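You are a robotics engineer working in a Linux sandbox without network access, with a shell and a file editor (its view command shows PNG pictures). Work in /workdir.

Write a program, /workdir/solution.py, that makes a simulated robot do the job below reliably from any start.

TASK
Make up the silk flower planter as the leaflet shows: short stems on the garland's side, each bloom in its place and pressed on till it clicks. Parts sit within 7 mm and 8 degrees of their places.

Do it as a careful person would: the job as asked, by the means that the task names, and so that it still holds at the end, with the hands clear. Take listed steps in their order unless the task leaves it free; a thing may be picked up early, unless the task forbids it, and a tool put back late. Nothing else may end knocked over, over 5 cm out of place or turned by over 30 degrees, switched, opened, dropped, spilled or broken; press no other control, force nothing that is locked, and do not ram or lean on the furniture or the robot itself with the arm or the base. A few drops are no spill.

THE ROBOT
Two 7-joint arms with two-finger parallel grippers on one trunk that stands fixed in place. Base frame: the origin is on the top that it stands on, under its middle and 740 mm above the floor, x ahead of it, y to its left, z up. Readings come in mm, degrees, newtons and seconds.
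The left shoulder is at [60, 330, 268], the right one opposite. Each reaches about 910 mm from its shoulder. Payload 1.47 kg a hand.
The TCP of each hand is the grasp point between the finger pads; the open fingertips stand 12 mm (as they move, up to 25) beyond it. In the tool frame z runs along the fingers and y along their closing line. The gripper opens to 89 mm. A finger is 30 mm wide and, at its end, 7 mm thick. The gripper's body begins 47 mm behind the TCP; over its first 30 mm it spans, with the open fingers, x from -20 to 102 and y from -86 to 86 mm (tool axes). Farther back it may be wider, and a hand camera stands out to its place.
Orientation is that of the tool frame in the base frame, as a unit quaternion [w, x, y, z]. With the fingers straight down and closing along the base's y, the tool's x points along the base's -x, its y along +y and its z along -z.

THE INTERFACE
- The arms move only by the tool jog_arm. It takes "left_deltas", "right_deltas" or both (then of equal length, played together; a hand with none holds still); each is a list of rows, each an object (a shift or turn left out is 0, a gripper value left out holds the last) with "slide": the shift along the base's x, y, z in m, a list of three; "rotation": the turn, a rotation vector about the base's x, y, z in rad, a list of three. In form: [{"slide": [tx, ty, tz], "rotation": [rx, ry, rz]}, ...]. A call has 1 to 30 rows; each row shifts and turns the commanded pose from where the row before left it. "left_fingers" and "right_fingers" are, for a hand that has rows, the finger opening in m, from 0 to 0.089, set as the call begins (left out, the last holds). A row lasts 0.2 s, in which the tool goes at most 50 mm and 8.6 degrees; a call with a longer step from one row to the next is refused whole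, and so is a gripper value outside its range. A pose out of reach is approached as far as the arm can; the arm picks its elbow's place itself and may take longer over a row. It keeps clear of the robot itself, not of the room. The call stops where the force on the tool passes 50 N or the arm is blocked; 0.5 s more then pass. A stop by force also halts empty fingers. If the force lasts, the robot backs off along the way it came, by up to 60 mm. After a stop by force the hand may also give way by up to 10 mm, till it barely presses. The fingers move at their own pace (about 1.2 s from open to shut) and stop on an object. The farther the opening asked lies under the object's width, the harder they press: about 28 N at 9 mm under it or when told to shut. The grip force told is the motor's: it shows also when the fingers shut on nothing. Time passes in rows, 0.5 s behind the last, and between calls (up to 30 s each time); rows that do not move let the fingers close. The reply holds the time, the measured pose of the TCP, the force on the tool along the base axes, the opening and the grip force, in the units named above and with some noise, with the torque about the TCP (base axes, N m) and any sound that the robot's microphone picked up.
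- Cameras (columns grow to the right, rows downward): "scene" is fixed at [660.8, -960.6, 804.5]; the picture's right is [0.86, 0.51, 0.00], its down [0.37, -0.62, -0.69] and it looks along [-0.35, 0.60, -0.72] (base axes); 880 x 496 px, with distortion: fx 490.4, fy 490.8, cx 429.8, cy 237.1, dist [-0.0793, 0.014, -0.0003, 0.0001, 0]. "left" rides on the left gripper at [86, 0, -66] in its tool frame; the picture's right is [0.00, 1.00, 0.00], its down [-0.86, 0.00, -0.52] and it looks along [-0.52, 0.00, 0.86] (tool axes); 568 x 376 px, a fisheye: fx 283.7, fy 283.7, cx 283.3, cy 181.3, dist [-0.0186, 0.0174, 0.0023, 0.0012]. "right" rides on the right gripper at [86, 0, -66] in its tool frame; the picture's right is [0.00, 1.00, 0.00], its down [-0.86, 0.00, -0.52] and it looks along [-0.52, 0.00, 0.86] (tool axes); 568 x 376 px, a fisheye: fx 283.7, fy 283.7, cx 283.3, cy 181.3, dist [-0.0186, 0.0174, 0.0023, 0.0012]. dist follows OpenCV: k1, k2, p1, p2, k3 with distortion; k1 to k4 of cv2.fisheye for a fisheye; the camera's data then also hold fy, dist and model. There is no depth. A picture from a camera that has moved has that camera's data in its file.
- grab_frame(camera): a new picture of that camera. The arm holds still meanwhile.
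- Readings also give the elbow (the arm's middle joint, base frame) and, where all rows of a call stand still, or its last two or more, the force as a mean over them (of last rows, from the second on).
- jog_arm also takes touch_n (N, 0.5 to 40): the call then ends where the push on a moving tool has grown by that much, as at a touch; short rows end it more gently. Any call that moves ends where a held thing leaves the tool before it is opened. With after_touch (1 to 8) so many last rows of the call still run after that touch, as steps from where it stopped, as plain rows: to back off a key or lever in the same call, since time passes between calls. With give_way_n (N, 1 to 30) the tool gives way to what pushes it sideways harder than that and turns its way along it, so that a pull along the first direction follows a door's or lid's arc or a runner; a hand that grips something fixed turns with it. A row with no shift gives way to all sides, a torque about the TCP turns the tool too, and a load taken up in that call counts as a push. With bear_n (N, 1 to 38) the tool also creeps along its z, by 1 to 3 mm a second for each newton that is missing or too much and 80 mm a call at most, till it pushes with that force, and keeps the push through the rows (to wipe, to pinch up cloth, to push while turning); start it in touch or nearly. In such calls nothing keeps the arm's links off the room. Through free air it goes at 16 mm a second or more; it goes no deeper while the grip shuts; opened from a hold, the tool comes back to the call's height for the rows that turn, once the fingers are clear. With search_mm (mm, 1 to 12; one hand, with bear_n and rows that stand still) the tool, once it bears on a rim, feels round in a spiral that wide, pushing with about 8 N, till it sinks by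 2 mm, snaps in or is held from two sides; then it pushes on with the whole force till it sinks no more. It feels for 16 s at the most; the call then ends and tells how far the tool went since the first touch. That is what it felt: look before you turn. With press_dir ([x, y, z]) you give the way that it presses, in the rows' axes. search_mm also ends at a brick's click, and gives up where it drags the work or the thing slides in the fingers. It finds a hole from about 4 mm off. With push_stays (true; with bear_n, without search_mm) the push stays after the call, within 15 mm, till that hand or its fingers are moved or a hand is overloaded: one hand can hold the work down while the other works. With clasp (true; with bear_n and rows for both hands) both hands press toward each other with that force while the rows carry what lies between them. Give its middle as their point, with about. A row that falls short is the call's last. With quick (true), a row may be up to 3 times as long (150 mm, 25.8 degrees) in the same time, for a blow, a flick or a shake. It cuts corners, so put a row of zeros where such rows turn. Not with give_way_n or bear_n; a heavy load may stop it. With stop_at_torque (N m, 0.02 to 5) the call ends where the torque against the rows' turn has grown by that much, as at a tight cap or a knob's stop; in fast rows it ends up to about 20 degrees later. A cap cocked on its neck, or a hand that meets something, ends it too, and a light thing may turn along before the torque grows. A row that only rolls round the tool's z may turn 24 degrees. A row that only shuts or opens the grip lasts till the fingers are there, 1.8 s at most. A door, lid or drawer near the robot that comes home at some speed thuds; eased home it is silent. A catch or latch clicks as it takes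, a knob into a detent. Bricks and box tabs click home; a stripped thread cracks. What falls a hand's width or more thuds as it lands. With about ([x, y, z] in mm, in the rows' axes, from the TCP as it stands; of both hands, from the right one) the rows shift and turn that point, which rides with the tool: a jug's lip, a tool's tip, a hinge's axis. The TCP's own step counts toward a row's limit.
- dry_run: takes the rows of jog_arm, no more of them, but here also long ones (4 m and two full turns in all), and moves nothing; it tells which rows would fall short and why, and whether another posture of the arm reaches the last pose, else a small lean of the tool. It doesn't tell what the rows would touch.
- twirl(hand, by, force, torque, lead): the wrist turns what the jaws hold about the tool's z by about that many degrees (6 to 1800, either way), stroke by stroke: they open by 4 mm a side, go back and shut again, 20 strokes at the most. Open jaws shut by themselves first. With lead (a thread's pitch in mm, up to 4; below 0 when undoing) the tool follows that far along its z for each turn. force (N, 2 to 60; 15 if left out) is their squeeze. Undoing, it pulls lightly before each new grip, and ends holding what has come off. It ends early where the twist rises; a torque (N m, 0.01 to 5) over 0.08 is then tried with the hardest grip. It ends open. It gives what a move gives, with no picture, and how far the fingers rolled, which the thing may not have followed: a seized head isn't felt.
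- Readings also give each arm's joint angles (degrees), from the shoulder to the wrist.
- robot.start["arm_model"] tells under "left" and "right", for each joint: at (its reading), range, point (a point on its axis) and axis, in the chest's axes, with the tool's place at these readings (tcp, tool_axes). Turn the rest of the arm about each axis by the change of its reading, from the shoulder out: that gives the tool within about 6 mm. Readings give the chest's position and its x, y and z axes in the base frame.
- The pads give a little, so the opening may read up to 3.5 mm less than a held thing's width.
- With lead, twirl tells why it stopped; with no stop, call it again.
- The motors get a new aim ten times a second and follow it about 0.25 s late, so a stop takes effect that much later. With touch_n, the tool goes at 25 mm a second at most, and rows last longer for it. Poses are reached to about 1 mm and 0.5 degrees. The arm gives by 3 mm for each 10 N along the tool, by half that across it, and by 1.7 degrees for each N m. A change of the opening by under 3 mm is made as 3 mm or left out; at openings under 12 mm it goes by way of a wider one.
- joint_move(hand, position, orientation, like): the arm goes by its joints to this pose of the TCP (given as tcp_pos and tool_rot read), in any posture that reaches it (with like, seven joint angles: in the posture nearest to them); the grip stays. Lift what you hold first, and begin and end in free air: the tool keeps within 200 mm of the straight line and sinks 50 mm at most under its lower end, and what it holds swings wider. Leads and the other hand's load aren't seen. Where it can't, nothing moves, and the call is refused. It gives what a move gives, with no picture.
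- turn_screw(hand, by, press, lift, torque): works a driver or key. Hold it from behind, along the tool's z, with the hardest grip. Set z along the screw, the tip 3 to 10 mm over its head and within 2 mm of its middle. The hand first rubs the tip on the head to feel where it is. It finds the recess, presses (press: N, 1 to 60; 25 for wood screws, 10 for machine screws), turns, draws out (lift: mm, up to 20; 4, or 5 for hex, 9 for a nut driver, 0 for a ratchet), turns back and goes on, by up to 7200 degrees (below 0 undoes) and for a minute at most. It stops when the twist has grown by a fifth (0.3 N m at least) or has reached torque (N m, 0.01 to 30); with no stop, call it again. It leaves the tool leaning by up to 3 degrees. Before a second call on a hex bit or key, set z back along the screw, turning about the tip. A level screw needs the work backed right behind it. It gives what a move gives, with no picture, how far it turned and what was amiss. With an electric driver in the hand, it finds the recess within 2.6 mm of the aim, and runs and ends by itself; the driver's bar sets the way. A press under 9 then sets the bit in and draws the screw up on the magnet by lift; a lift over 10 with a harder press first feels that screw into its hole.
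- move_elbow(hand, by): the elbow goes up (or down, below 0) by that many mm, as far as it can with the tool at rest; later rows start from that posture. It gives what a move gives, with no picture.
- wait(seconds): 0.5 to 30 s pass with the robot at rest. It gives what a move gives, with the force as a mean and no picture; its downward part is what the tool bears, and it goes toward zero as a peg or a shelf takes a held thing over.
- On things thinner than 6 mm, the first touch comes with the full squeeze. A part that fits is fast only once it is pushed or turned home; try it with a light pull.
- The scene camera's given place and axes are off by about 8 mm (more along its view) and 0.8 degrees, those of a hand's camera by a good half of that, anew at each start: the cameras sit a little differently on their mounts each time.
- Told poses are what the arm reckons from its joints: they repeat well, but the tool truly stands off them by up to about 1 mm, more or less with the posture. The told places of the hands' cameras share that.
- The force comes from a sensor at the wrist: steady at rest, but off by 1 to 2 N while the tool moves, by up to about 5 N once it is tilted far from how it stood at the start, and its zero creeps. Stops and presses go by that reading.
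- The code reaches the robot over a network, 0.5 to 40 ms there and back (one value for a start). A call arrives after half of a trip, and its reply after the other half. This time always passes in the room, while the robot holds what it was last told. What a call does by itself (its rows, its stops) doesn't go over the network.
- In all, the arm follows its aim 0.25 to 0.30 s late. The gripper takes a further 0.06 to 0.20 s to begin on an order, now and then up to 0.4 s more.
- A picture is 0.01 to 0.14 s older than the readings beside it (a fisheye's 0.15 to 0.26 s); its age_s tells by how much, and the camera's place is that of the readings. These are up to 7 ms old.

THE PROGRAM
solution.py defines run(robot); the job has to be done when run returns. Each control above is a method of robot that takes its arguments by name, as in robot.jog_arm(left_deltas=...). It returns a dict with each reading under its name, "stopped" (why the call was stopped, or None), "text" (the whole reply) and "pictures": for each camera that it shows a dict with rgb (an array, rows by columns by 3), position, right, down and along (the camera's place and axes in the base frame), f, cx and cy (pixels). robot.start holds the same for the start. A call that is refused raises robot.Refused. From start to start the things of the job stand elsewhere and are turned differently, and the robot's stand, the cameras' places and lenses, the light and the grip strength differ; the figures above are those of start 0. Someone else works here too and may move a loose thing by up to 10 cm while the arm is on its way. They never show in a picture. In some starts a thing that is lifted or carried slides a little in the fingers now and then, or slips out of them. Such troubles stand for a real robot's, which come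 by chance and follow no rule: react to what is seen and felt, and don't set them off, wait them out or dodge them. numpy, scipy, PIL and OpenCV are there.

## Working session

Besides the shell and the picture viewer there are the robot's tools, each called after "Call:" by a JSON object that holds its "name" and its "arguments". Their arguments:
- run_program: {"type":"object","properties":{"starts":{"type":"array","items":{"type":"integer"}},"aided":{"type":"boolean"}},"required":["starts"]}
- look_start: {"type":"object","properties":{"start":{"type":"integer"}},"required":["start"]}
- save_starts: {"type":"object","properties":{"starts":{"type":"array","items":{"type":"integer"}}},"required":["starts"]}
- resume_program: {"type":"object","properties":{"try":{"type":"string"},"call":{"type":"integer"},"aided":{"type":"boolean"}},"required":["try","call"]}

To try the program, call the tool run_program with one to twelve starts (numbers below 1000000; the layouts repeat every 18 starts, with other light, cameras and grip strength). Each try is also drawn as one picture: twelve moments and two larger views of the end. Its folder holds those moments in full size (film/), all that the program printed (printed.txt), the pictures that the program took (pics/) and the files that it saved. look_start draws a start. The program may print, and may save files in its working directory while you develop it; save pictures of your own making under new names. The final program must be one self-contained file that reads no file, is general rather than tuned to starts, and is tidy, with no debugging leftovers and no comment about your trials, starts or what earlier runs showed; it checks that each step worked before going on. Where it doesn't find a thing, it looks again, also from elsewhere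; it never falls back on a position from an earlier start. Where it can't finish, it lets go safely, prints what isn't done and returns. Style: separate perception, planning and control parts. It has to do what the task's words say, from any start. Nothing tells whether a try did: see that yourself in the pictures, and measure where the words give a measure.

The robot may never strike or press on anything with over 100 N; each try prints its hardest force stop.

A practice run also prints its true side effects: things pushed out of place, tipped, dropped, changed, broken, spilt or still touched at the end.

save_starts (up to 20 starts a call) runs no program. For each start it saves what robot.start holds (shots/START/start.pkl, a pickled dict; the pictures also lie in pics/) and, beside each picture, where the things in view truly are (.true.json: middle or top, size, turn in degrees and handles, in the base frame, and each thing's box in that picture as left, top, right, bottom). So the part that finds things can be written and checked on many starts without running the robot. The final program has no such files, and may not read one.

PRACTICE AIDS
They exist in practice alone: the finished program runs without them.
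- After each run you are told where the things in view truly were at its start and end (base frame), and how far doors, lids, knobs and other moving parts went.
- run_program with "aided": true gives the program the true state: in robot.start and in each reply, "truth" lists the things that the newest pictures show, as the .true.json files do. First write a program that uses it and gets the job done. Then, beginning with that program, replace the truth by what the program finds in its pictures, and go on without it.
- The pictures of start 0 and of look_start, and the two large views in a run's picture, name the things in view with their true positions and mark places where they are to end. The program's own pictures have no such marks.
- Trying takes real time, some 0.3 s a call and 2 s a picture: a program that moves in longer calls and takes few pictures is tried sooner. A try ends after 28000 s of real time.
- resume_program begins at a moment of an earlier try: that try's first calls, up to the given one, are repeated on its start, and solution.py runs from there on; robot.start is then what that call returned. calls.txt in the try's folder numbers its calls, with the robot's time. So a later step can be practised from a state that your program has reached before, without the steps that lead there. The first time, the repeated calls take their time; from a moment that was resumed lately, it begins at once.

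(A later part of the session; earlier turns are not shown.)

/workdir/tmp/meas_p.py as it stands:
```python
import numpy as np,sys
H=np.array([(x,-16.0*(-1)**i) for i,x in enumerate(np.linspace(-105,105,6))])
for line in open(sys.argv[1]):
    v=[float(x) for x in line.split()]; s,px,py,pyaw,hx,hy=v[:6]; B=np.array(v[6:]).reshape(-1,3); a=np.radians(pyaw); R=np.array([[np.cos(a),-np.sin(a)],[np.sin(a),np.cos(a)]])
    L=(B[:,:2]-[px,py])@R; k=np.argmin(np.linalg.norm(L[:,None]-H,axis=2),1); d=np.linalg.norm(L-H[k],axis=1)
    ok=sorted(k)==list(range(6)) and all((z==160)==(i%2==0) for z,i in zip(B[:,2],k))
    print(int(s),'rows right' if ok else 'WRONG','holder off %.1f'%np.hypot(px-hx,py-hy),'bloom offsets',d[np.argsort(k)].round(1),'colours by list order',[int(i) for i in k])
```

Call:
{"name": "run_program", "arguments": {"starts": [144,145,146,147,148,149,150,151,152,153,154,155]}}

```text
start 144: the program ran to its end; ended at 987 s after 637 calls; force stops 0; side effects: none; picture: runs/058_start144/film.png
truly, at the start (base frame, mm): garland planter middle [323.0, -425.0, 26.0], turned -132.0 degrees; stem holder middle [441.0, -217.0, 31.0], turned 149.0 degrees; short stem middle [164.0, -197.0, 12.0], turned -41.0 degrees; long stem middle [217.0, 60.0, 11.0], turned -24.0 degrees; short stem middle [182.0, -128.0, 66.0], turned -45.0 degrees; long stem middle [61.0, -202.0, 11.0], turned -40.0 degrees; short stem middle [269.0, -274.0, 12.0], turned -155.0 degrees; long stem middle [311.0, -34.0, 11.0], turned -87.0 degrees; silk bloom middle [551.0, -592.0, 20.0], turned -121.0 degrees; silk bloom middle [494.0, -547.0, 20.0], turned 102.0 degrees; silk bloom middle [702.0, -412.0, 20.0], turned -176.0 degrees; silk bloom middle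 [631.0, -378.0, 20.0], turned -142.0 degrees; silk bloom middle [531.0, -377.0, 30.0], turned -38.0 degrees; silk bloom middle [663.0, -575.0, 20.0], turned -35.0 degrees; planter leaflet middle [550.0, -11.0, 133.0], turned -45.0 degrees; bloom board middle [569.0, -470.0, 12.0], turned -45.0 degrees
truly, at the end (base frame, mm): garland planter middle [324.0, -425.0, 26.0], turned -132.0 degrees; stem holder middle [324.0, -426.0, 39.0], turned 48.0 degrees; short stem middle [330.0, -402.0, 87.0], turned -31.0 degrees; long stem middle [319.0, -451.0, 115.0], turned 142.0 degrees; short stem middle [381.0, -342.0, 87.0], turned -112.0 degrees; long stem middle [261.0, -516.0, 115.0], turned 177.0 degrees; short stem middle [269.0, -467.0, 87.0], turned -90.0 degrees; long stem middle [375.0, -389.0, 115.0], turned 168.0 degrees; silk bloom middle [270.0, -462.0, 160.0], turned -24.0 degrees; silk bloom middle [382.0, -390.0, 215.0], turned -169.0 degrees; silk bloom middle [326.0, -400.0, 160.0], turned -161.0 degrees; silk bloom middle [323.0, -456.0, 215.0], turned 109.0 degrees; silk bloom middle [383.0, -338.0, 160.0], turned -31.0 degrees; silk bloom middle [267.0, -519.0, 215.0], turned 42.0 degrees
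The planter is made up.

start 145: the program ran to its end; ended at 1141 s after 739 calls; force stops 0; side effects: none; picture: runs/058_start145/film.png
truly, at the start (base frame, mm): garland planter middle [322.0, -246.0, 26.0], turned -46.0 degrees; stem holder middle [411.0, -211.0, 31.0], turned -45.0 degrees; short stem middle [396.0, -51.0, 12.0], turned 151.0 degrees; long stem middle [311.0, -36.0, 11.0], turned 70.0 degrees; short stem middle [147.0, -93.0, 66.0], turned -45.0 degrees; long stem middle [138.0, -214.0, 11.0], turned -75.0 degrees; short stem middle [231.0, 16.0, 12.0], turned 129.0 degrees; long stem middle [296.0, 173.0, 14.0], turned -173.0 degrees; silk bloom middle [332.0, -389.0, 20.0], turned -20.0 degrees; silk bloom middle [621.0, -345.0, 20.0], turned -51.0 degrees; silk bloom middle [627.0, -542.0, 20.0], turned 14.0 degrees; silk bloom middle [497.0, -399.0, 30.0], turned -70.0 degrees; silk bloom middle [290.0, -327.0, 20.0], turned -129.0 degrees; silk bloom middle [441.0, -503.0, 20.0], turned -175.0 degrees; planter leaflet middle [549.0, 12.0, 133.0], turned -47.0 degrees; bloom board middle [545.0, -449.0, 12.0], turned -44.0 degrees
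truly, at the end (base frame, mm): garland planter middle [322.0, -246.0, 26.0], turned -46.0 degrees; stem holder middle [322.0, -246.0, 39.0], turned -46.0 degrees; short stem middle [296.0, -238.0, 87.0], turned 81.0 degrees; long stem middle [404.0, -310.0, 115.0], turned -174.0 degrees; short stem middle [241.0, -184.0, 87.0], turned -25.0 degrees; long stem middle [290.0, -194.0, 115.0], turned -108.0 degrees; short stem middle [357.0, -298.0, 87.0], turned 62.0 degrees; long stem middle [349.0, -246.0, 115.0], turned 104.0 degrees; silk bloom middle [236.0, -182.0, 160.0], turned -152.0 degrees; silk bloom middle [294.0, -190.0, 215.0], turned -77.0 degrees; silk bloom middle [294.0, -244.0, 160.0], turned -9.0 degrees; silk bloom middle [352.0, -252.0, 215.0], turned -110.0 degrees; silk bloom middle [355.0, -302.0, 160.0], turned -175.0 degrees; silk bloom middle [411.0, -310.0, 215.0], turned 162.0 degrees
Trouble: the fingers closed to 33 mm on the yellow bloom. | The planter is made up.

start 146: the program ran to its end; ended at 1105 s after 693 calls; force stops 0; side effects: none; picture: runs/058_start146/film.png
truly, at the start (base frame, mm): garland planter middle [325.0, -326.0, 26.0], turned -128.0 degrees; stem holder middle [426.0, -141.0, 31.0], turned 141.0 degrees; short stem middle [297.0, 9.0, 12.0], turned 7.0 degrees; long stem middle [183.0, -39.0, 94.0], turned -45.0 degrees; short stem middle [105.0, -199.0, 12.0], turned 105.0 degrees; long stem middle [287.0, -103.0, 8.0], turned -150.0 degrees; short stem middle [119.0, 38.0, 12.0], turned 101.0 degrees; long stem middle [199.0, -258.0, 11.0], turned 44.0 degrees; silk bloom middle [757.0, -438.0, 20.0], turned 102.0 degrees; silk bloom middle [492.0, -349.0, 20.0], turned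 169.0 degrees; silk bloom middle [549.0, -590.0, 20.0], turned 58.0 degrees; silk bloom middle [631.0, -369.0, 20.0], turned 58.0 degrees; silk bloom middle [375.0, -433.0, 20.0], turned 174.0 degrees; silk bloom middle [601.0, -470.0, 30.0], turned -27.0 degrees; planter leaflet middle [612.0, -86.0, 133.0], turned -48.0 degrees; bloom board middle [649.0, -457.0, 12.0], turned -10.0 degrees
truly, at the end (base frame, mm): garland planter middle [326.0, -326.0, 26.0], turned -128.0 degrees; stem holder middle [324.0, -326.0, 39.0], turned 52.0 degrees; short stem middle [272.0, -370.0, 87.0], turned -103.0 degrees; long stem middle [322.0, -356.0, 115.0], turned -145.0 degrees; short stem middle [375.0, -238.0, 87.0], turned -95.0 degrees; long stem middle [270.0, -422.0, 115.0], turned -151.0 degrees; short stem middle [325.0, -304.0, 87.0], turned -91.0 degrees; long stem middle [372.0, -286.0, 115.0], turned 165.0 degrees; silk bloom middle [376.0, -234.0, 160.0], turned 2.0 degrees; silk bloom middle [379.0, -288.0, 215.0], turned 163.0 degrees; silk bloom middle [325.0, -300.0, 160.0], turned 127.0 degrees; silk bloom middle [327.0, -355.0, 215.0], turned -44.0 degrees; silk bloom middle [274.0, -364.0, 160.0], turned -81.0 degrees; silk bloom middle [276.0, -421.0, 215.0], turned -131.0 degrees
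Trouble: the load has slipped out of the right hand. | The planter is made up.

start 147: the program ran to its end; ended at 992 s after 644 calls; force stops 0; side effects: none; picture: runs/058_start147/film.png
truly, at the start (base frame, mm): garland planter middle [352.0, 277.0, 26.0], turned -136.0 degrees; stem holder middle [417.0, 191.0, 31.0], turned -135.0 degrees; short stem middle [723.0, 430.0, 12.0], turned -51.0 degrees; long stem middle [734.0, 297.0, 8.0], turned -93.0 degrees; short stem middle [577.0, 343.0, 12.0], turned -163.0 degrees; long stem middle [381.0, 486.0, 11.0], turned -19.0 degrees; short stem middle [447.0, 540.0, 12.0], turned 22.0 degrees; long stem middle [259.0, 384.0, 11.0], turned 8.0 degrees; silk bloom middle [169.0, 182.0, 20.0], turned -69.0 degrees; silk bloom middle [272.0, -26.0, 20.0], turned 175.0 degrees; silk bloom middle [301.0, 65.0, 20.0], turned -59.0 degrees; silk bloom middle [42.0, 109.0, 20.0], turned -81.0 degrees; silk bloom middle [462.0, 115.0, 20.0], turned 135.0 degrees; silk bloom middle [183.0, -90.0, 20.0], turned 159.0 degrees; planter leaflet middle [598.0, 35.0, 133.0], turned -137.0 degrees; stem block middle [534.0, 435.0, 18.0], turned -135.0 degrees
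truly, at the end (base frame, mm): garland planter middle [353.0, 277.0, 26.0], turned -136.0 degrees; stem holder middle [352.0, 278.0, 39.0], turned -136.0 degrees; short stem middle [355.0, 299.0, 87.0], turned -94.0 degrees; long stem middle [290.0, 198.0, 114.0], turned 84.0 degrees; short stem middle [297.0, 241.0, 87.0], turned -77.0 degrees; long stem middle [345.0, 256.0, 115.0], turned 141.0 degrees; short stem middle [415.0, 359.0, 87.0], turned -105.0 degrees; long stem middle [403.0, 311.0, 115.0], turned 162.0 degrees; silk bloom middle [296.0, 246.0, 160.0], turned 112.0 degrees; silk bloom middle [291.0, 195.0, 215.0], turned -139.0 degrees; silk bloom middle [355.0, 304.0, 160.0], turned 62.0 degrees; silk bloom middle [350.0, 256.0, 215.0], turned -82.0 degrees; silk bloom middle [417.0, 365.0, 160.0], turned -163.0 degrees; silk bloom middle [408.0, 310.0, 215.0], turned -134.0 degrees
The planter is made up.

start 148: the program ran to its end; ended at 1015 s after 637 calls; force stops 0; side effects: none; picture: runs/058_start148/film.png
truly, at the start (base frame, mm): garland planter middle [351.0, 265.0, 26.0], turned -133.0 degrees; stem holder middle [422.0, 156.0, 31.0], turned 32.0 degrees; short stem middle [205.0, 343.0, 12.0], turned 63.0 degrees; long stem middle [711.0, 435.0, 11.0], turned -148.0 degrees; short stem middle [606.0, 312.0, 12.0], turned -37.0 degrees; long stem middle [339.0, 489.0, 11.0], turned 54.0 degrees; short stem middle [487.0, 526.0, 12.0], turned 54.0 degrees; long stem middle [784.0, 345.0, 8.0], turned 50.0 degrees; silk bloom middle [169.0, 12.0, 30.0], turned 16.0 degrees; silk bloom middle [175.0, 181.0, 20.0], turned 167.0 degrees; silk bloom middle [238.0, -38.0, 20.0], turned -88.0 degrees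; silk bloom middle [90.0, -46.0, 20.0], turned -105.0 degrees; silk bloom middle [297.0, 24.0, 20.0], turned 6.0 degrees; silk bloom middle [102.0, 141.0, 20.0], turned 69.0 degrees; planter leaflet middle [543.0, 13.0, 133.0], turned -134.0 degrees; bloom board middle [166.0, 67.0, 12.0], turned -135.0 degrees
truly, at the end (base frame, mm): garland planter middle [348.0, 265.0, 26.0], turned -133.0 degrees; stem holder middle [347.0, 265.0, 39.0], turned 47.0 degrees; short stem middle [352.0, 287.0, 87.0], turned -53.0 degrees; long stem middle [343.0, 242.0, 115.0], turned 124.0 degrees; short stem middle [408.0, 348.0, 87.0], turned -98.0 degrees; long stem middle [397.0, 301.0, 115.0], turned 166.0 degrees; short stem middle [292.0, 226.0, 87.0], turned -87.0 degrees; long stem middle [284.0, 176.0, 115.0], turned -150.0 degrees; silk bloom middle [410.0, 353.0, 160.0], turned -135.0 degrees; silk bloom middle [401.0, 300.0, 215.0], turned -117.0 degrees; silk bloom middle [349.0, 291.0, 160.0], turned 123.0 degrees; silk bloom middle [349.0, 238.0, 215.0], turned -66.0 degrees; silk bloom middle [292.0, 230.0, 160.0], turned 89.0 degrees; silk bloom middle [290.0, 178.0, 215.0], turned 76.0 degrees
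The planter is made up.

start 149: the program ran to its end; ended at 1066 s after 677 calls; force stops 0; side effects: none; picture: runs/058_start149/film.png
truly, at the start (base frame, mm): garland planter middle [339.0, 269.0, 26.0], turned -135.0 degrees; stem holder middle [496.0, 221.0, 31.0], turned -142.0 degrees; short stem middle [365.0, 587.0, 12.0], turned -12.0 degrees; long stem middle [630.0, 420.0, 11.0], turned 49.0 degrees; short stem middle [620.0, 348.0, 12.0], turned 14.0 degrees; long stem middle [262.0, 378.0, 11.0], turned -135.0 degrees; short stem middle [411.0, 448.0, 12.0], turned -71.0 degrees; long stem middle [510.0, 365.0, 94.0], turned -135.0 degrees; silk bloom middle [194.0, -70.0, 20.0], turned 178.0 degrees; silk bloom middle [242.0, 68.0, 20.0], turned -71.0 degrees; silk bloom middle [378.0, 104.0, 20.0], turned -48.0 degrees; silk bloom middle [183.0, 359.0, 20.0], turned -97.0 degrees; silk bloom middle [81.0, -43.0, 20.0], turned -62.0 degrees; silk bloom middle [82.0, 137.0, 17.0], turned -149.0 degrees; planter leaflet middle [638.0, 58.0, 133.0], turned -125.0 degrees; stem block middle [534.0, 435.0, 18.0], turned -135.0 degrees
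truly, at the end (base frame, mm): garland planter middle [340.0, 268.0, 26.0], turned -135.0 degrees; stem holder middle [339.0, 268.0, 39.0], turned -135.0 degrees; short stem middle [402.0, 349.0, 87.0], turned -97.0 degrees; long stem middle [333.0, 245.0, 115.0], turned 133.0 degrees; short stem middle [343.0, 291.0, 87.0], turned -83.0 degrees; long stem middle [274.0, 186.0, 115.0], turned 147.0 degrees; short stem middle [286.0, 231.0, 87.0], turned -68.0 degrees; long stem middle [400.0, 297.0, 114.0], turned -57.0 degrees; silk bloom middle [402.0, 354.0, 160.0], turned -10.0 degrees; silk bloom middle [400.0, 300.0, 215.0], turned -17.0 degrees; silk bloom middle [341.0, 296.0, 160.0], turned 51.0 degrees; silk bloom middle [336.0, 242.0, 215.0], turned -126.0 degrees; silk bloom middle [284.0, 235.0, 160.0], turned 66.0 degrees; silk bloom middle [280.0, 185.0, 215.0], turned 122.0 degrees
The planter is made up.

start 150: the program ran to its end; ended at 996 s after 659 calls; force stops 0; side effects: none; picture: runs/058_start150/film.png
truly, at the start (base frame, mm): garland planter middle [380.0, -290.0, 26.0], turned -45.0 degrees; stem holder middle [445.0, -233.0, 31.0], turned -43.0 degrees; short stem middle [92.0, -223.0, 12.0], turned -27.0 degrees; long stem middle [384.0, -37.0, 11.0], turned -50.0 degrees; short stem middle [206.0, -352.0, 12.0], turned 162.0 degrees; long stem middle [570.0, -189.0, 8.0], turned 82.0 degrees; short stem middle [335.0, -422.0, 12.0], turned -121.0 degrees; long stem middle [334.0, 68.0, 11.0], turned 32.0 degrees; silk bloom middle [724.0, -484.0, 20.0], turned 125.0 degrees; silk bloom middle [561.0, -383.0, 30.0], turned 163.0 degrees; silk bloom middle [652.0, -577.0, 20.0], turned -100.0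 degrees; silk bloom middle [447.0, -512.0, 20.0], turned -30.0 degrees; silk bloom middle [499.0, -564.0, 20.0], turned 171.0 degrees; silk bloom middle [567.0, -627.0, 20.0], turned -72.0 degrees; bloom board middle [569.0, -470.0, 12.0], turned -45.0 degrees; stem block middle [202.0, -103.0, 18.0], turned -45.0 degrees
truly, at the end (base frame, mm): garland planter middle [381.0, -290.0, 26.0], turned -45.0 degrees; stem holder middle [381.0, -289.0, 39.0], turned -45.0 degrees; short stem middle [353.0, -282.0, 87.0], turned 101.0 degrees; long stem middle [346.0, -235.0, 115.0], turned -149.0 degrees; short stem middle [292.0, -229.0, 87.0], turned -126.0 degrees; long stem middle [403.0, -291.0, 115.0], turned 152.0 degrees; short stem middle [415.0, -340.0, 87.0], turned 81.0 degrees; long stem middle [463.0, -353.0, 115.0], turned -176.0 degrees; silk bloom middle [294.0, -224.0, 160.0], turned 28.0 degrees; silk bloom middle [470.0, -354.0, 215.0], turned 119.0 degrees; silk bloom middle [352.0, -287.0, 160.0], turned -122.0 degrees; silk bloom middle [407.0, -293.0, 215.0], turned 7.0 degrees; silk bloom middle [414.0, -345.0, 160.0], turned 1.0 degrees; silk bloom middle [352.0, -233.0, 215.0], turned -93.0 degrees
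The planter is made up.

start 151: the program ran to its end; ended at 1016 s after 676 calls; force stops 0; side effects: none; picture: runs/058_start151/film.png
truly, at the start (base frame, mm): garland planter middle [339.0, 269.0, 26.0], turned -135.0 degrees; stem holder middle [381.0, 45.0, 31.0], turned -132.0 degrees; short stem middle [393.0, 519.0, 12.0], turned -85.0 degrees; long stem middle [466.0, 232.0, 11.0], turned 43.0 degrees; short stem middle [676.0, 281.0, 12.0], turned -69.0 degrees; long stem middle [404.0, 197.0, 11.0], turned 51.0 degrees; short stem middle [293.0, 370.0, 12.0], turned -146.0 degrees; long stem middle [472.0, 569.0, 11.0], turned 59.0 degrees; silk bloom middle [80.0, 158.0, 20.0], turned 125.0 degrees; silk bloom middle [211.0, 128.0, 30.0], turned -156.0 degrees; silk bloom middle [45.0, 86.0, 20.0], turned -74.0 degrees; silk bloom middle [164.0, 223.0, 20.0], turned -49.0 degrees; silk bloom middle [247.0, 287.0, 20.0], turned 76.0 degrees; silk bloom middle [148.0, -79.0, 20.0], turned -141.0 degrees; planter leaflet middle [634.0, 45.0, 133.0], turned -141.0 degrees; stem block middle [534.0, 435.0, 18.0], turned -135.0 degrees
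truly, at the end (base frame, mm): garland planter middle [339.0, 268.0, 26.0], turned -135.0 degrees; stem holder middle [338.0, 268.0, 39.0], turned -135.0 degrees; short stem middle [342.0, 291.0, 87.0], turned -79.0 degrees; long stem middle [272.0, 183.0, 115.0], turned 151.0 degrees; short stem middle [399.0, 350.0, 87.0], turned -119.0 degrees; long stem middle [335.0, 246.0, 115.0], turned 76.0 degrees; short stem middle [284.0, 238.0, 87.0], turned 49.0 degrees; long stem middle [387.0, 301.0, 114.0], turned 178.0 degrees; silk bloom middle [281.0, 234.0, 160.0], turned -89.0 degrees; silk bloom middle [277.0, 178.0, 215.0], turned -132.0 degrees; silk bloom middle [341.0, 295.0, 160.0], turned 56.0 degrees; silk bloom middle [334.0, 242.0, 215.0], turned 51.0 degrees; silk bloom middle [403.0, 354.0, 160.0], turned 84.0 degrees; silk bloom middle [390.0, 300.0, 215.0], turned -95.0 degrees
The planter is made up.

start 152: the program ran to its end; ended at 1146 s after 734 calls; force stops 0; side effects: none; picture: runs/058_start152/film.png
truly, at the start (base frame, mm): garland planter middle [368.0, -297.0, 26.0], turned -45.0 degrees; stem holder middle [448.0, -250.0, 31.0], turned 135.0 degrees; short stem middle [289.0, 4.0, 12.0], turned 16.0 degrees; long stem middle [195.0, 83.0, 11.0], turned -1.0 degrees; short stem middle [360.0, -75.0, 12.0], turned -45.0 degrees; long stem middle [248.0, -349.0, 8.0], turned -72.0 degrees; short stem middle [106.0, -223.0, 12.0], turned -63.0 degrees; long stem middle [518.0, -173.0, 11.0], turned -23.0 degrees; silk bloom middle [549.0, -602.0, 20.0], turned 162.0 degrees; silk bloom middle [491.0, -437.0, 30.0], turned 139.0 degrees; silk bloom middle [623.0, -530.0, 30.0], turned -148.0 degrees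; silk bloom middle [327.0, -402.0, 17.0], turned 56.0 degrees; silk bloom middle [652.0, -392.0, 20.0], turned 142.0 degrees; silk bloom middle [619.0, -289.0, 20.0], turned -30.0 degrees; planter leaflet middle [573.0, 0.0, 133.0], turned -46.0 degrees; stem block middle [202.0, -103.0, 18.0], turned -45.0 degrees
truly, at the end (base frame, mm): garland planter middle [366.0, -299.0, 26.0], turned -45.0 degrees; stem holder middle [365.0, -299.0, 39.0], turned 135.0 degrees; short stem middle [342.0, -293.0, 87.0], turned 36.0 degrees; long stem middle [445.0, -362.0, 115.0], turned -176.0 degrees; short stem middle [400.0, -351.0, 87.0], turned 66.0 degrees; long stem middle [327.0, -245.0, 115.0], turned -150.0 degrees; short stem middle [281.0, -241.0, 87.0], turned -78.0 degrees; long stem middle [387.0, -305.0, 115.0], turned -150.0 degrees; silk bloom middle [398.0, -355.0, 160.0], turned 4.0 degrees; silk bloom middle [331.0, -243.0, 215.0], turned 133.0 degrees; silk bloom middle [338.0, -295.0, 160.0], turned 31.0 degrees; silk bloom middle [391.0, -303.0, 215.0], turned -20.0 degrees; silk bloom middle [281.0, -236.0, 160.0], turned -134.0 degrees; silk bloom middle [450.0, -362.0, 215.0], turned 24.0 degrees
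Trouble: the short stem sticks 7 mm above its place. | The planter is made up.

start 153: the program ran to its end; ended at 970 s after 635 calls; force stops 0; side effects: none; picture: runs/058_start153/film.png
truly, at the start (base frame, mm): garland planter middle [278.0, -348.0, 26.0], turned 68.0 degrees; stem holder middle [475.0, -244.0, 31.0], turned -43.0 degrees; short stem middle [115.0, -69.0, 66.0], turned -43.0 degrees; long stem middle [133.0, 89.0, 11.0], turned 4.0 degrees; short stem middle [141.0, -208.0, 12.0], turned -65.0 degrees; long stem middle [298.0, 39.0, 8.0], turned -117.0 degrees; short stem middle [205.0, -154.0, 66.0], turned -43.0 degrees; long stem middle [342.0, 20.0, 11.0], turned -144.0 degrees; silk bloom middle [636.0, -368.0, 20.0], turned 147.0 degrees; silk bloom middle [393.0, -444.0, 20.0], turned -117.0 degrees; silk bloom middle [513.0, -463.0, 30.0], turned -88.0 degrees; silk bloom middle [509.0, -594.0, 20.0], turned 7.0 degrees; silk bloom middle [697.0, -493.0, 20.0], turned -160.0 degrees; silk bloom middle [670.0, -584.0, 20.0], turned -106.0 degrees; planter leaflet middle [622.0, -35.0, 133.0], turned -49.0 degrees; bloom board middle [582.0, -502.0, 12.0], turned -50.0 degrees
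truly, at the end (base frame, mm): garland planter middle [278.0, -347.0, 26.0], turned 68.0 degrees; stem holder middle [278.0, -348.0, 39.0], turned -112.0 degrees; short stem middle [284.0, -377.0, 87.0], turned -125.0 degrees; long stem middle [299.0, -248.0, 115.0], turned -132.0 degrees; short stem middle [252.0, -447.0, 87.0], turned 111.0 degrees; long stem middle [238.0, -404.0, 115.0], turned -144.0 degrees; short stem middle [317.0, -300.0, 87.0], turned -87.0 degrees; long stem middle [268.0, -327.0, 115.0], turned -126.0 degrees; silk bloom middle [317.0, -296.0, 160.0], turned 21.0 degrees; silk bloom middle [302.0, -245.0, 215.0], turned -56.0 degrees; silk bloom middle [288.0, -374.0, 160.0], turned -96.0 degrees; silk bloom middle [271.0, -323.0, 215.0], turned -9.0 degrees; silk bloom middle [254.0, -451.0, 160.0], turned -75.0 degrees; silk bloom middle [244.0, -402.0, 215.0], turned 127.0 degrees
The planter is made up.

start 154: the program ran to its end; ended at 1075 s after 722 calls; force stops 0; side effects: none; picture: runs/058_start154/film.png
truly, at the start (base frame, mm): garland planter middle [339.0, 269.0, 26.0], turned -135.0 degrees; stem holder middle [417.0, 191.0, 31.0], turned -135.0 degrees; short stem middle [316.0, 448.0, 12.0], turned 91.0 degrees; long stem middle [597.0, 453.0, 94.0], turned -135.0 degrees; short stem middle [705.0, 389.0, 9.0], turned -16.0 degrees; long stem middle [539.0, 329.0, 8.0], turned -84.0 degrees; short stem middle [481.0, 593.0, 12.0], turned -94.0 degrees; long stem middle [441.0, 108.0, 11.0], turned 19.0 degrees; silk bloom middle [184.0, 59.0, 30.0], turned -7.0 degrees; silk bloom middle [330.0, 35.0, 20.0], turned -175.0 degrees; silk bloom middle [88.0, 163.0, 20.0], turned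 173.0 degrees; silk bloom middle [262.0, 334.0, 20.0], turned -32.0 degrees; silk bloom middle [239.0, -16.0, 20.0], turned 128.0 degrees; silk bloom middle [97.0, 1.0, 30.0], turned 150.0 degrees; stem block middle [534.0, 435.0, 18.0], turned -135.0 degrees; planter leaflet middle [643.0, 68.0, 133.0], turned -134.0 degrees
truly, at the end (base frame, mm): garland planter middle [341.0, 268.0, 26.0], turned -135.0 degrees; stem holder middle [339.0, 268.0, 39.0], turned -135.0 degrees; short stem middle [403.0, 349.0, 87.0], turned -79.0 degrees; long stem middle [336.0, 247.0, 115.0], turned 85.0 degrees; short stem middle [340.0, 292.0, 87.0], turned -139.0 degrees; long stem middle [274.0, 185.0, 115.0], turned 146.0 degrees; short stem middle [285.0, 232.0, 87.0], turned -70.0 degrees; long stem middle [393.0, 301.0, 115.0], turned 171.0 degrees; silk bloom middle [402.0, 353.0, 160.0], turned 107.0 degrees; silk bloom middle [400.0, 300.0, 215.0], turned -115.0 degrees; silk bloom middle [344.0, 295.0, 160.0], turned 16.0 degrees; silk bloom middle [336.0, 242.0, 215.0], turned -138.0 degrees; silk bloom middle [284.0, 236.0, 160.0], turned -75.0 degrees; silk bloom middle [279.0, 180.0, 215.0], turned 166.0 degrees
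Trouble: the short stem sticks 9 mm above its place. | The planter is made up.

start 155: the program ran to its end; ended at 981 s after 622 calls; force stops 0; side effects: none; picture: runs/058_start155/film.png
truly, at the start (base frame, mm): garland planter middle [393.0, -293.0, 26.0], turned -46.0 degrees; stem holder middle [451.0, -214.0, 31.0], turned -41.0 degrees; short stem middle [91.0, -205.0, 12.0], turned -75.0 degrees; long stem middle [187.0, 34.0, 11.0], turned -173.0 degrees; short stem middle [384.0, -32.0, 12.0], turned 54.0 degrees; long stem middle [234.0, -313.0, 11.0], turned -28.0 degrees; short stem middle [226.0, -172.0, 66.0], turned -45.0 degrees; long stem middle [253.0, -43.0, 11.0], turned 126.0 degrees; silk bloom middle [579.0, -624.0, 20.0], turned 15.0 degrees; silk bloom middle [580.0, -380.0, 20.0], turned 94.0 degrees; silk bloom middle [390.0, -465.0, 20.0], turned 87.0 degrees; silk bloom middle [292.0, -403.0, 20.0], turned 168.0 degrees; silk bloom middle [677.0, -412.0, 20.0], turned 81.0 degrees; silk bloom middle [648.0, -544.0, 20.0], turned -123.0 degrees; planter leaflet middle [605.0, -36.0, 133.0], turned -45.0 degrees; bloom board middle [569.0, -470.0, 12.0], turned -45.0 degrees
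truly, at the end (base frame, mm): garland planter middle [394.0, -293.0, 26.0], turned -46.0 degrees; stem holder middle [393.0, -293.0, 39.0], turned -46.0 degrees; short stem middle [310.0, -232.0, 87.0], turned -81.0 degrees; long stem middle [356.0, -237.0, 115.0], turned -172.0 degrees; short stem middle [425.0, -346.0, 87.0], turned 78.0 degrees; long stem middle [473.0, -358.0, 115.0], turned -175.0 degrees; short stem middle [363.0, -287.0, 87.0], turned 153.0 degrees; long stem middle [417.0, -301.0, 115.0], turned -115.0 degrees; silk bloom middle [309.0, -227.0, 160.0], turned -101.0 degrees; silk bloom middle [361.0, -237.0, 215.0], turned 60.0 degrees; silk bloom middle [368.0, -289.0, 160.0], turned -26.0 degrees; silk bloom middle [419.0, -297.0, 215.0], turned -138.0 degrees; silk bloom middle [424.0, -352.0, 160.0], turned -158.0 degrees; silk bloom middle [477.0, -357.0, 215.0], turned -41.0 degrees
The planter is made up.
```

```bash
cd /workdir && cat > tmp/m058.txt <<'EOF'
144 324 -425 -132 324 -426 270 -462 160 382 -390 215 326 -400 160 323 -456 215 383 -338 160 267 -519 215
145 322 -246 -46 322 -246 236 -182 160 294 -190 215 294 -244 160 352 -252 215 355 -302 160 411 -310 215
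146 326 -326 -128 324 -326 376 -234 160 379 -288 215 325 -300 160 327 -355 215 274 -364 160 276 -421 215
147 353 277 -136 352 278 296 246 160 291 195 215 355 304 160 350 256 215 417 365 160 408 310 215
148 348 265 -133 347 265 410 353 160 401 300 215 349 291 160 349 238 215 292 230 160 290 178 215
149 340 268 -135 339 268 402 354 160 400 300 215 341 296 160 336 242 215 284 235 160 280 185 215
150 381 -290 -45 381 -289 294 -224 160 470 -354 215 352 -287 160 407 -293 215 414 -345 160 352 -233 215
151 339 268 -135 338 268 281 234 160 277 178 215 341 295 160 334 242 215 403 354 160 390 300 215
152 366 -299 -45 365 -299 398 -355 160 331 -243 215 338 -295 160 391 -303 215 281 -236 160 450 -362 215
153 278 -347 68 278 -348 317 -296 160 302 -245 215 288 -374 160 271 -323 215 254 -451 160 244 -402 215
154 341 268 -135 339 268 402 353 160 400 300 215 344 295 160 336 242 215 284 236 160 279 180 215
155 394 -293 -46 393 -293 309 -227 160 361 -237 215 368 -289 160 419 -297 215 424 -352 160 477 -357 215
EOF
python3 tmp/meas_p.py tmp/m058.txt; for s in 152 154; do echo == $s; grep -n -B26 -A3 TROUBLE runs/058_start$s/log.txt | cut -c1-200; done; echo == 138; grep -n -B36 "TROUBLE the short" runs/057_start138/log.txt | cut -c1-200; diff -r src src_bak13 && echo same
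```

```text
144 rows right holder off 1.0 bloom offsets [1.8 4.1 1.3 4.8 0.9 5.4] colours by list order [4, 1, 2, 3, 0, 5]
145 rows right holder off 0.0 bloom offsets [1.6 4.3 2.8 4.4 0.9 4.6] colours by list order [0, 1, 2, 3, 4, 5]
146 rows right holder off 2.0 bloom offsets [2.1 2.4 1.4 2.9 1.9 3.2] colours by list order [0, 1, 2, 3, 4, 5]
147 rows right holder off 1.4 bloom offsets [3.6 1.6 2.2 5.2 1.4 3.4] colours by list order [4, 5, 2, 3, 0, 1]
148 rows right holder off 1.0 bloom offsets [2.1 1.7 1.6 3.7 1.3 2. ] colours by list order [0, 1, 2, 3, 4, 5]
149 rows right holder off 1.0 bloom offsets [1.  4.3 3.1 0.5 0.3 3.9] colours by list order [0, 1, 2, 3, 4, 5]
150 rows right holder off 1.0 bloom offsets [3.4 4.4 2.9 0.6 0.9 3.6] colours by list order [0, 5, 2, 3, 4, 1]
151 rows right holder off 1.0 bloom offsets [1.2 5.  1.7 1.5 2.3 4.5] colours by list order [4, 5, 2, 3, 0, 1]
152 rows right holder off 1.0 bloom offsets [0.6 1.8 1.9 1.3 1.2 1.6] colours by list order [4, 1, 2, 3, 0, 5]
153 rows right holder off 1.0 bloom offsets [0.8 5.1 3.4 1.5 1.5 1.4] colours by list order [4, 5, 2, 3, 0, 1]
154 rows right holder off 2.0 bloom offsets [2.  3.4 1.  1.5 1.7 2.6] colours by list order [0, 1, 2, 3, 4, 5]
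155 rows right holder off 1.0 bloom offsets [1.7 0.9 0.1 1.1 3.4 1.5] colours by list order [0, 1, 2, 3, 4, 5]
== 152
41-[181  302s c 35]    jog 9 [ 408.4 -293.4  148.3] F [-0.9  0.2 -0.8] w 6.1 26.9  
42-[182  305s c 35]    jog 8 [ 408.4 -293.2  111.8] F [-1.1 -0.3 -0.8] w 6.1 27.0  
43-[191  317s c 35] stem stands 3 
44-[191  317s c 43] PLAN right long [ 247.5 -344.7    9.4] -> [ 333.5 -242.6  114.5] mount True cost 55+30+10 open 26
45-[199  337s c 44] restudy long moved [-0.4 -0.4  0.4] 
46-[204  353s c 51]    jog 9 [ 239.3 -347.4   30.9] F [-0.4  0.4  0. ] w 26.0 0.0  
47-[205  354s c 51]    jog 1 [ 239.3 -347.4   30.8] F [-0.4  0.3 -0.2] w 6.1 27.0  
48-[207  359s c 51] picked right long [ 247.1 -345.1    9.8] -> [ 333.5 -242.6  114.5] mount True cost 47+26+11 open 26 w 6.1
49-[214  367s c 52] load dfoot [ 1.2  0.4 -1.4] dang 1.3 | 
50-[214  367s c 52] holder 
51-[219  374s c 52] load dfoot [-0.5 -0.   0.6] dang 0.6 | 
52-[220  376s c 52]    jog 1 [ 333.  -221.2  156.6] F [-1.3 -2.1 -0.2] w 6.1 26.8  
53-[221  378s c 52]    jog 9 [ 333.  -221.   146.3] F [-1.2 -1.9 -0.5] w 6.1 27.2  
54-[222  381s c 52]    jog 8 [ 333.4 -221.5  108. ] F [-1.2 -2.1  0. ] w 6.1 27.3  
55-[232  392s c 53] stem stands 1 
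56-[232  392s c 55] PLAN right short [288.2   3.8  16.3] -> [ 399.  -355.2   86.9] mount True cost 0+17+40 open 26
57-[239  405s c 56] restudy short moved [-0.2  0.   0.3] 
58-[245  421s c 58]    jog 9 [271.1  -0.6  31.6] F [-0.4  0.4 -0.3] w 26.0 0.1  
59-[246  422s c 58]    jog 1 [271.1  -0.6  31.6] F [-0.2  0.3 -0.2] w 8.0 27.8  
60-[248  428s c 58] picked right short [288.    3.8  16.6] -> [ 399.  -355.2   86.9] mount True cost 0+19+40 open 26 w 8.0
61-[257  440s c 59] load dfoot [0.4 0.7 0.6] dang 0.2 | 
62-[257  440s c 59] holder 
63-[262  447s c 60] load dfoot [ 0.3  1.6 -1.1] dang 2.1 | 
64-[263  448s c 60]    jog 1 [ 399.3 -374.2  121.7] F [1.4 1.2 1.3] w 8.0 28.0  
65-[264  451s c 60]    jog 9 [ 399.9 -374.3  111.5] F [0.6 1.1 1.3] w 8.0 28.0  
66-[265  452s c 60]    jog 7 [ 399.8 -374.4  109.5] F [0.6 1.1 1.2] w 8.0 28.2 stopped in row 4 (right hand): the force on the tool changed by as muc 
67:[265  452s c 60] TROUBLE the short stem sticks 7 mm above its place ['run', 'advance', 'put_home', 'plant_stem', 'sink']
68-[268  457s c 60] load dfoot [ 0.  -1.3 -0.4] dang 1.6 | 
69-[276  470s c 61] load dfoot [ 0.3 -0.2  0.2] dang 0.4 | 
70-[277  473s c 61]    jog 8 [256.1 107.   33. ] F [1.2 0.6 1.9] w 8.0 28.0 stopped in row 8 (right hand): the force on the tool changed by as muc 
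== 154
56-[235  377s c 69] PLAN left short [316.3 446.7  16.8] -> [403.3 353.5  86.9] mount True cost 0+13+34 open 26
57-[243  388s c 69] restudy short moved [-0.5 -0.5 -0. ] 
58-[248  398s c 70]    jog 9 [315.3 429.1  32. ] F [1.7 0.9 2.1] w 26.0 0.1  
59-[249  399s c 70]    jog 1 [315.2 429.1  31.9] F [1.5 0.9 2.1] w 8.0 28.1  
60-[251  404s c 70] picked left short [315.7 446.2  16.7] -> [403.3 353.5  86.9] mount True cost 0+9+34 open 26 w 8.0
61-[259  415s c 71] load dfoot [0.1 1.1 0.1] dang 1.0 | 
62-[259  415s c 71] holder 
63-[264  422s c 71] load dfoot [ 0.2 -0.2  0.3] dang 0.9 | 
64-[265  424s c 71]    jog 1 [401.5 373.6 123.1] F [2.3 1.1 2.5] w 8.0 27.8  
65-[266  426s c 71]    jog 9 [400.8 371.8 112.3] F [2.7 1.5 2.4] w 8.0 27.8  
66-[267  428s c 71]    jog 7 [400.4 373.3 101.1] F [2.1 0.9 2.4] w 8.0 27.4  
67-[276  438s c 72] stem stands 0 
68-[276  438s c 74] PLAN left short [702.7 390.3  10.8] -> [343.8 294.9  86.9] mount True cost 23+16+45 open 26
69-[284  451s c 74] restudy short moved [-1.3 -0.1 -0.1] 
70-[289  460s c 76]    jog 9 [695.5 375.7  32.2] F [1.4 0.4 1.4] w 25.6 0.0  
71-[290  462s c 76]    jog 1 [695.5 376.4  32.3] F [1.4 0.5 1.7] w 8.0 27.9  
72-[292  467s c 76] picked left short [701.4 390.3  10.7] -> [343.8 294.9  86.9] mount True cost 23+5+45 open 26 w 8.0
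73-[300  477s c 76] load dfoot [0.8 0.6 0.2] dang 0.5 | 
74-[300  477s c 76] holder 
75-[304  483s c 77] load dfoot [-0.6  0.4  0.1] dang 0.5 | 
76-[305  484s c 77]    jog 1 [338.1 317.6 124.1] F [2.7 1.  2.8] w 8.0 28.0  
77-[306  486s c 77]    jog 9 [338.4 317.5 119.8] F [2.8 1.3 3.3] w 8.0 27.4 stopped in row 6 (left hand): the force on the tool changed by as much 
78-[307  487s c 77]    jog 1 [336.9 317.3 123.8] F [2.8 1.2 2.6] w 8.0 28.0  
79-[308  488s c 77]    jog 1 [339.5 314.1 123.9] F [2.5 0.8 2.4] w 8.0 28.1  
80-[309  490s c 77]    jog 9 [338.5 314.2 113.2] F [2.6 1.1 2.7] w 8.0 27.5  
81-[310  491s c 77]    jog 7 [338.8 314.5 109.2] F [2.6 1.3 2.9] w 8.0 27.8 stopped in row 3 (left hand): the force on the tool changed by as much 
82:[310  491s c 77] TROUBLE the short stem sticks 9 mm above its place ['run', 'advance', 'put_home', 'plant_stem', 'sink']
83-[313  496s c 77] load dfoot [-0.2 -0.3  0.4] dang 0.6 | 
84-[319  506s c 77] load dfoot [ 0.3 -0.3  0.1] dang 0.2 | 
85-[361  554s c 93] stock 10 views; unseen [] | holder[340,269,39] leaflet[623,87,132] planter[340,269,26] block[534,434,18] board[162,66,5] short[726,387,12] short[482,594,17] red[329,35,27] red[96,1
== 138
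82-[311  508s c 71]    jog 1 [341.8 303.5 122.8] F [ 0.  -0.6 -0.8] w 8.0 27.9  
83-[312  510s c 71]    jog 9 [342.2 303.2 117.5] F [ 0.2 -0.6 -0.4] w 8.0 27.6 stopped in row 6 (left hand): the force on the tool changed by as much 
84-[313  511s c 71]    jog 1 [341.9 303.3 121.5] F [ 0.1 -0.8 -0.7] w 8.0 27.9  
85-[314  512s c 71]    jog 1 [346.2 299.  122.7] F [ 0.1 -0.7 -0.7] w 8.0 28.1  
86-[315  513s c 71]    jog 9 [345.8 299.2 117.6] F [ 0.1 -0.6  0. ] w 8.0 27.5 stopped in row 6 (left hand): the force on the tool changed by as much 
87-[316  514s c 71]    jog 1 [345.7 299.2 121.6] F [ 0.2 -0.6 -0.8] w 8.0 27.8  
88-[317  515s c 71]    jog 1 [340.2 300.3 122.9] F [ 0.2 -0.6 -0.7] w 8.0 27.9  
89-[318  517s c 71]    jog 9 [339.9 300.7 117.7] F [ 0.2 -0.5 -0.2] w 8.0 27.8 stopped in row 6 (left hand): the force on the tool changed by as much 
90-[319  518s c 71]    jog 1 [339.4 300.8 121.3] F [ 0.1 -0.7 -0.7] w 8.0 28.1  
91-[320  518s c 71]    jog 1 [345.5 302.1 122.4] F [-0.1 -0.5 -0.8] w 8.0 27.6  
92-[321  520s c 71]    jog 9 [345.5 302.1 117.4] F [ 0.1 -0.6 -0.3] w 8.0 28.1 stopped in row 6 (left hand): the force on the tool changed by as much 
93-[322  521s c 71]    jog 1 [345.4 301.9 122.6] F [ 0.3 -0.7 -0.2] w 8.0 28.3  
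94-[323  522s c 71]    jog 1 [340.6 297.8 121.6] F [ 0.  -0.6 -0.6] w 8.0 28.0  
95-[324  523s c 71]    jog 8 [340.6 297.9 117.7] F [ 0.3 -0.6 -0.1] w 8.0 28.0 stopped in row 6 (left hand): the force on the tool changed by as much 
96-[325  524s c 71]    jog 1 [340.4 297.8 121.8] F [ 0.1 -0.8 -0.8] w 8.0 27.8  
97-[326  525s c 71]    jog 1 [347.5 294.9 122.8] F [-0.2 -0.9 -0.3] w 8.0 28.0  
98-[327  527s c 71]    jog 9 [347.8 295.8 117.5] F [ 0.2 -0.6 -0.2] w 8.0 28.1 stopped in row 6 (left hand): the force on the tool changed by as much 
99-[328  527s c 71]    jog 1 [347.7 295.8 121.8] F [-0.1 -0.6 -0.7] w 8.0 28.5  
100-[329  528s c 71]    jog 1 [338.3 303.6 122.3] F [ 0.  -0.7 -0.5] w 8.0 28.4  
101-[330  530s c 71]    jog 9 [338.3 303.9 117.3] F [-0.2 -0.4  0. ] w 8.0 28.1 stopped in row 6 (left hand): the force on the tool changed by as much 
102-[331  531s c 71]    jog 1 [338.3 303.9 122.7] F [ 0.2 -0.5 -0.6] w 8.0 28.2  
103-[332  532s c 71]    jog 1 [341.4 294.6 121.4] F [ 0.2 -0.7 -0.6] w 8.0 28.2  
104-[333  534s c 71]    jog 8 [341.7 294.7 117.3] F [ 0.  -0.6  0. ] w 8.0 27.8 stopped in row 6 (left hand): the force on the tool changed by as much 
105-[334  534s c 71]    jog 1 [341.2 294.2 122.6] F [ 0.  -0.7 -0.7] w 8.0 27.6  
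106-[335  536s c 71]    jog 1 [344.4 305.7 121.5] F [ 0.  -0.7 -0.7] w 8.0 27.8  
107-[336  537s c 71]    jog 8 [344.9 305.5 117.4] F [ 0.2 -0.5 -0.3] w 8.0 27.9 stopped in row 6 (left hand): the force on the tool changed by as much 
108-[337  538s c 71]    jog 1 [344.5 305.3 121.6] F [ 0.  -0.6 -0.8] w 8.0 28.0  
109-[338  539s c 71]    jog 1 [349.  301.6 123. ] F [ 0.  -0.6 -0.5] w 8.0 27.9  
110-[339  540s c 71]    jog 9 [349.  301.7 117.6] F [-0.1 -0.6 -0.1] w 8.0 27.9 stopped in row 6 (left hand): the force on the tool changed by as much 
111-[340  541s c 71]    jog 1 [348.7 301.8 121.5] F [-0.1 -0.8 -0.8] w 8.0 28.0  
112-[341  542s c 71]    jog 1 [337.4 297.7 122.2] F [ 0.  -0.8 -0.7] w 8.0 27.8  
113-[342  544s c 71]    jog 9 [337.7 298.9 117.5] F [ 0.  -0.5 -0.1] w 8.0 27.1 stopped in row 6 (left hand): the force on the tool changed by as much 
114-[343  545s c 71]    jog 1 [337.2 298.6 121.8] F [-0.1 -0.8 -0.8] w 8.0 27.8  
115-[344  546s c 71]    jog 1 [345.2 292.5 122.8] F [-0.3 -0.6 -0.6] w 8.0 27.7  
116-[345  548s c 71]    jog 9 [344.1 293.6 110.6] F [ 0.1 -0.7 -0.8] w 8.0 28.1  
117-[346  549s c 71]    jog 7 [343.9 293.9 106.8] F [ 0.1 -0.6 -0.4] w 8.0 28.1 stopped in row 4 (left hand): the force on the tool changed by as much 
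118:[346  549s c 71] TROUBLE the short stem sticks 7 mm above its place ['run', 'advance', 'put_home', 'plant_stem', 'sink']
same
```

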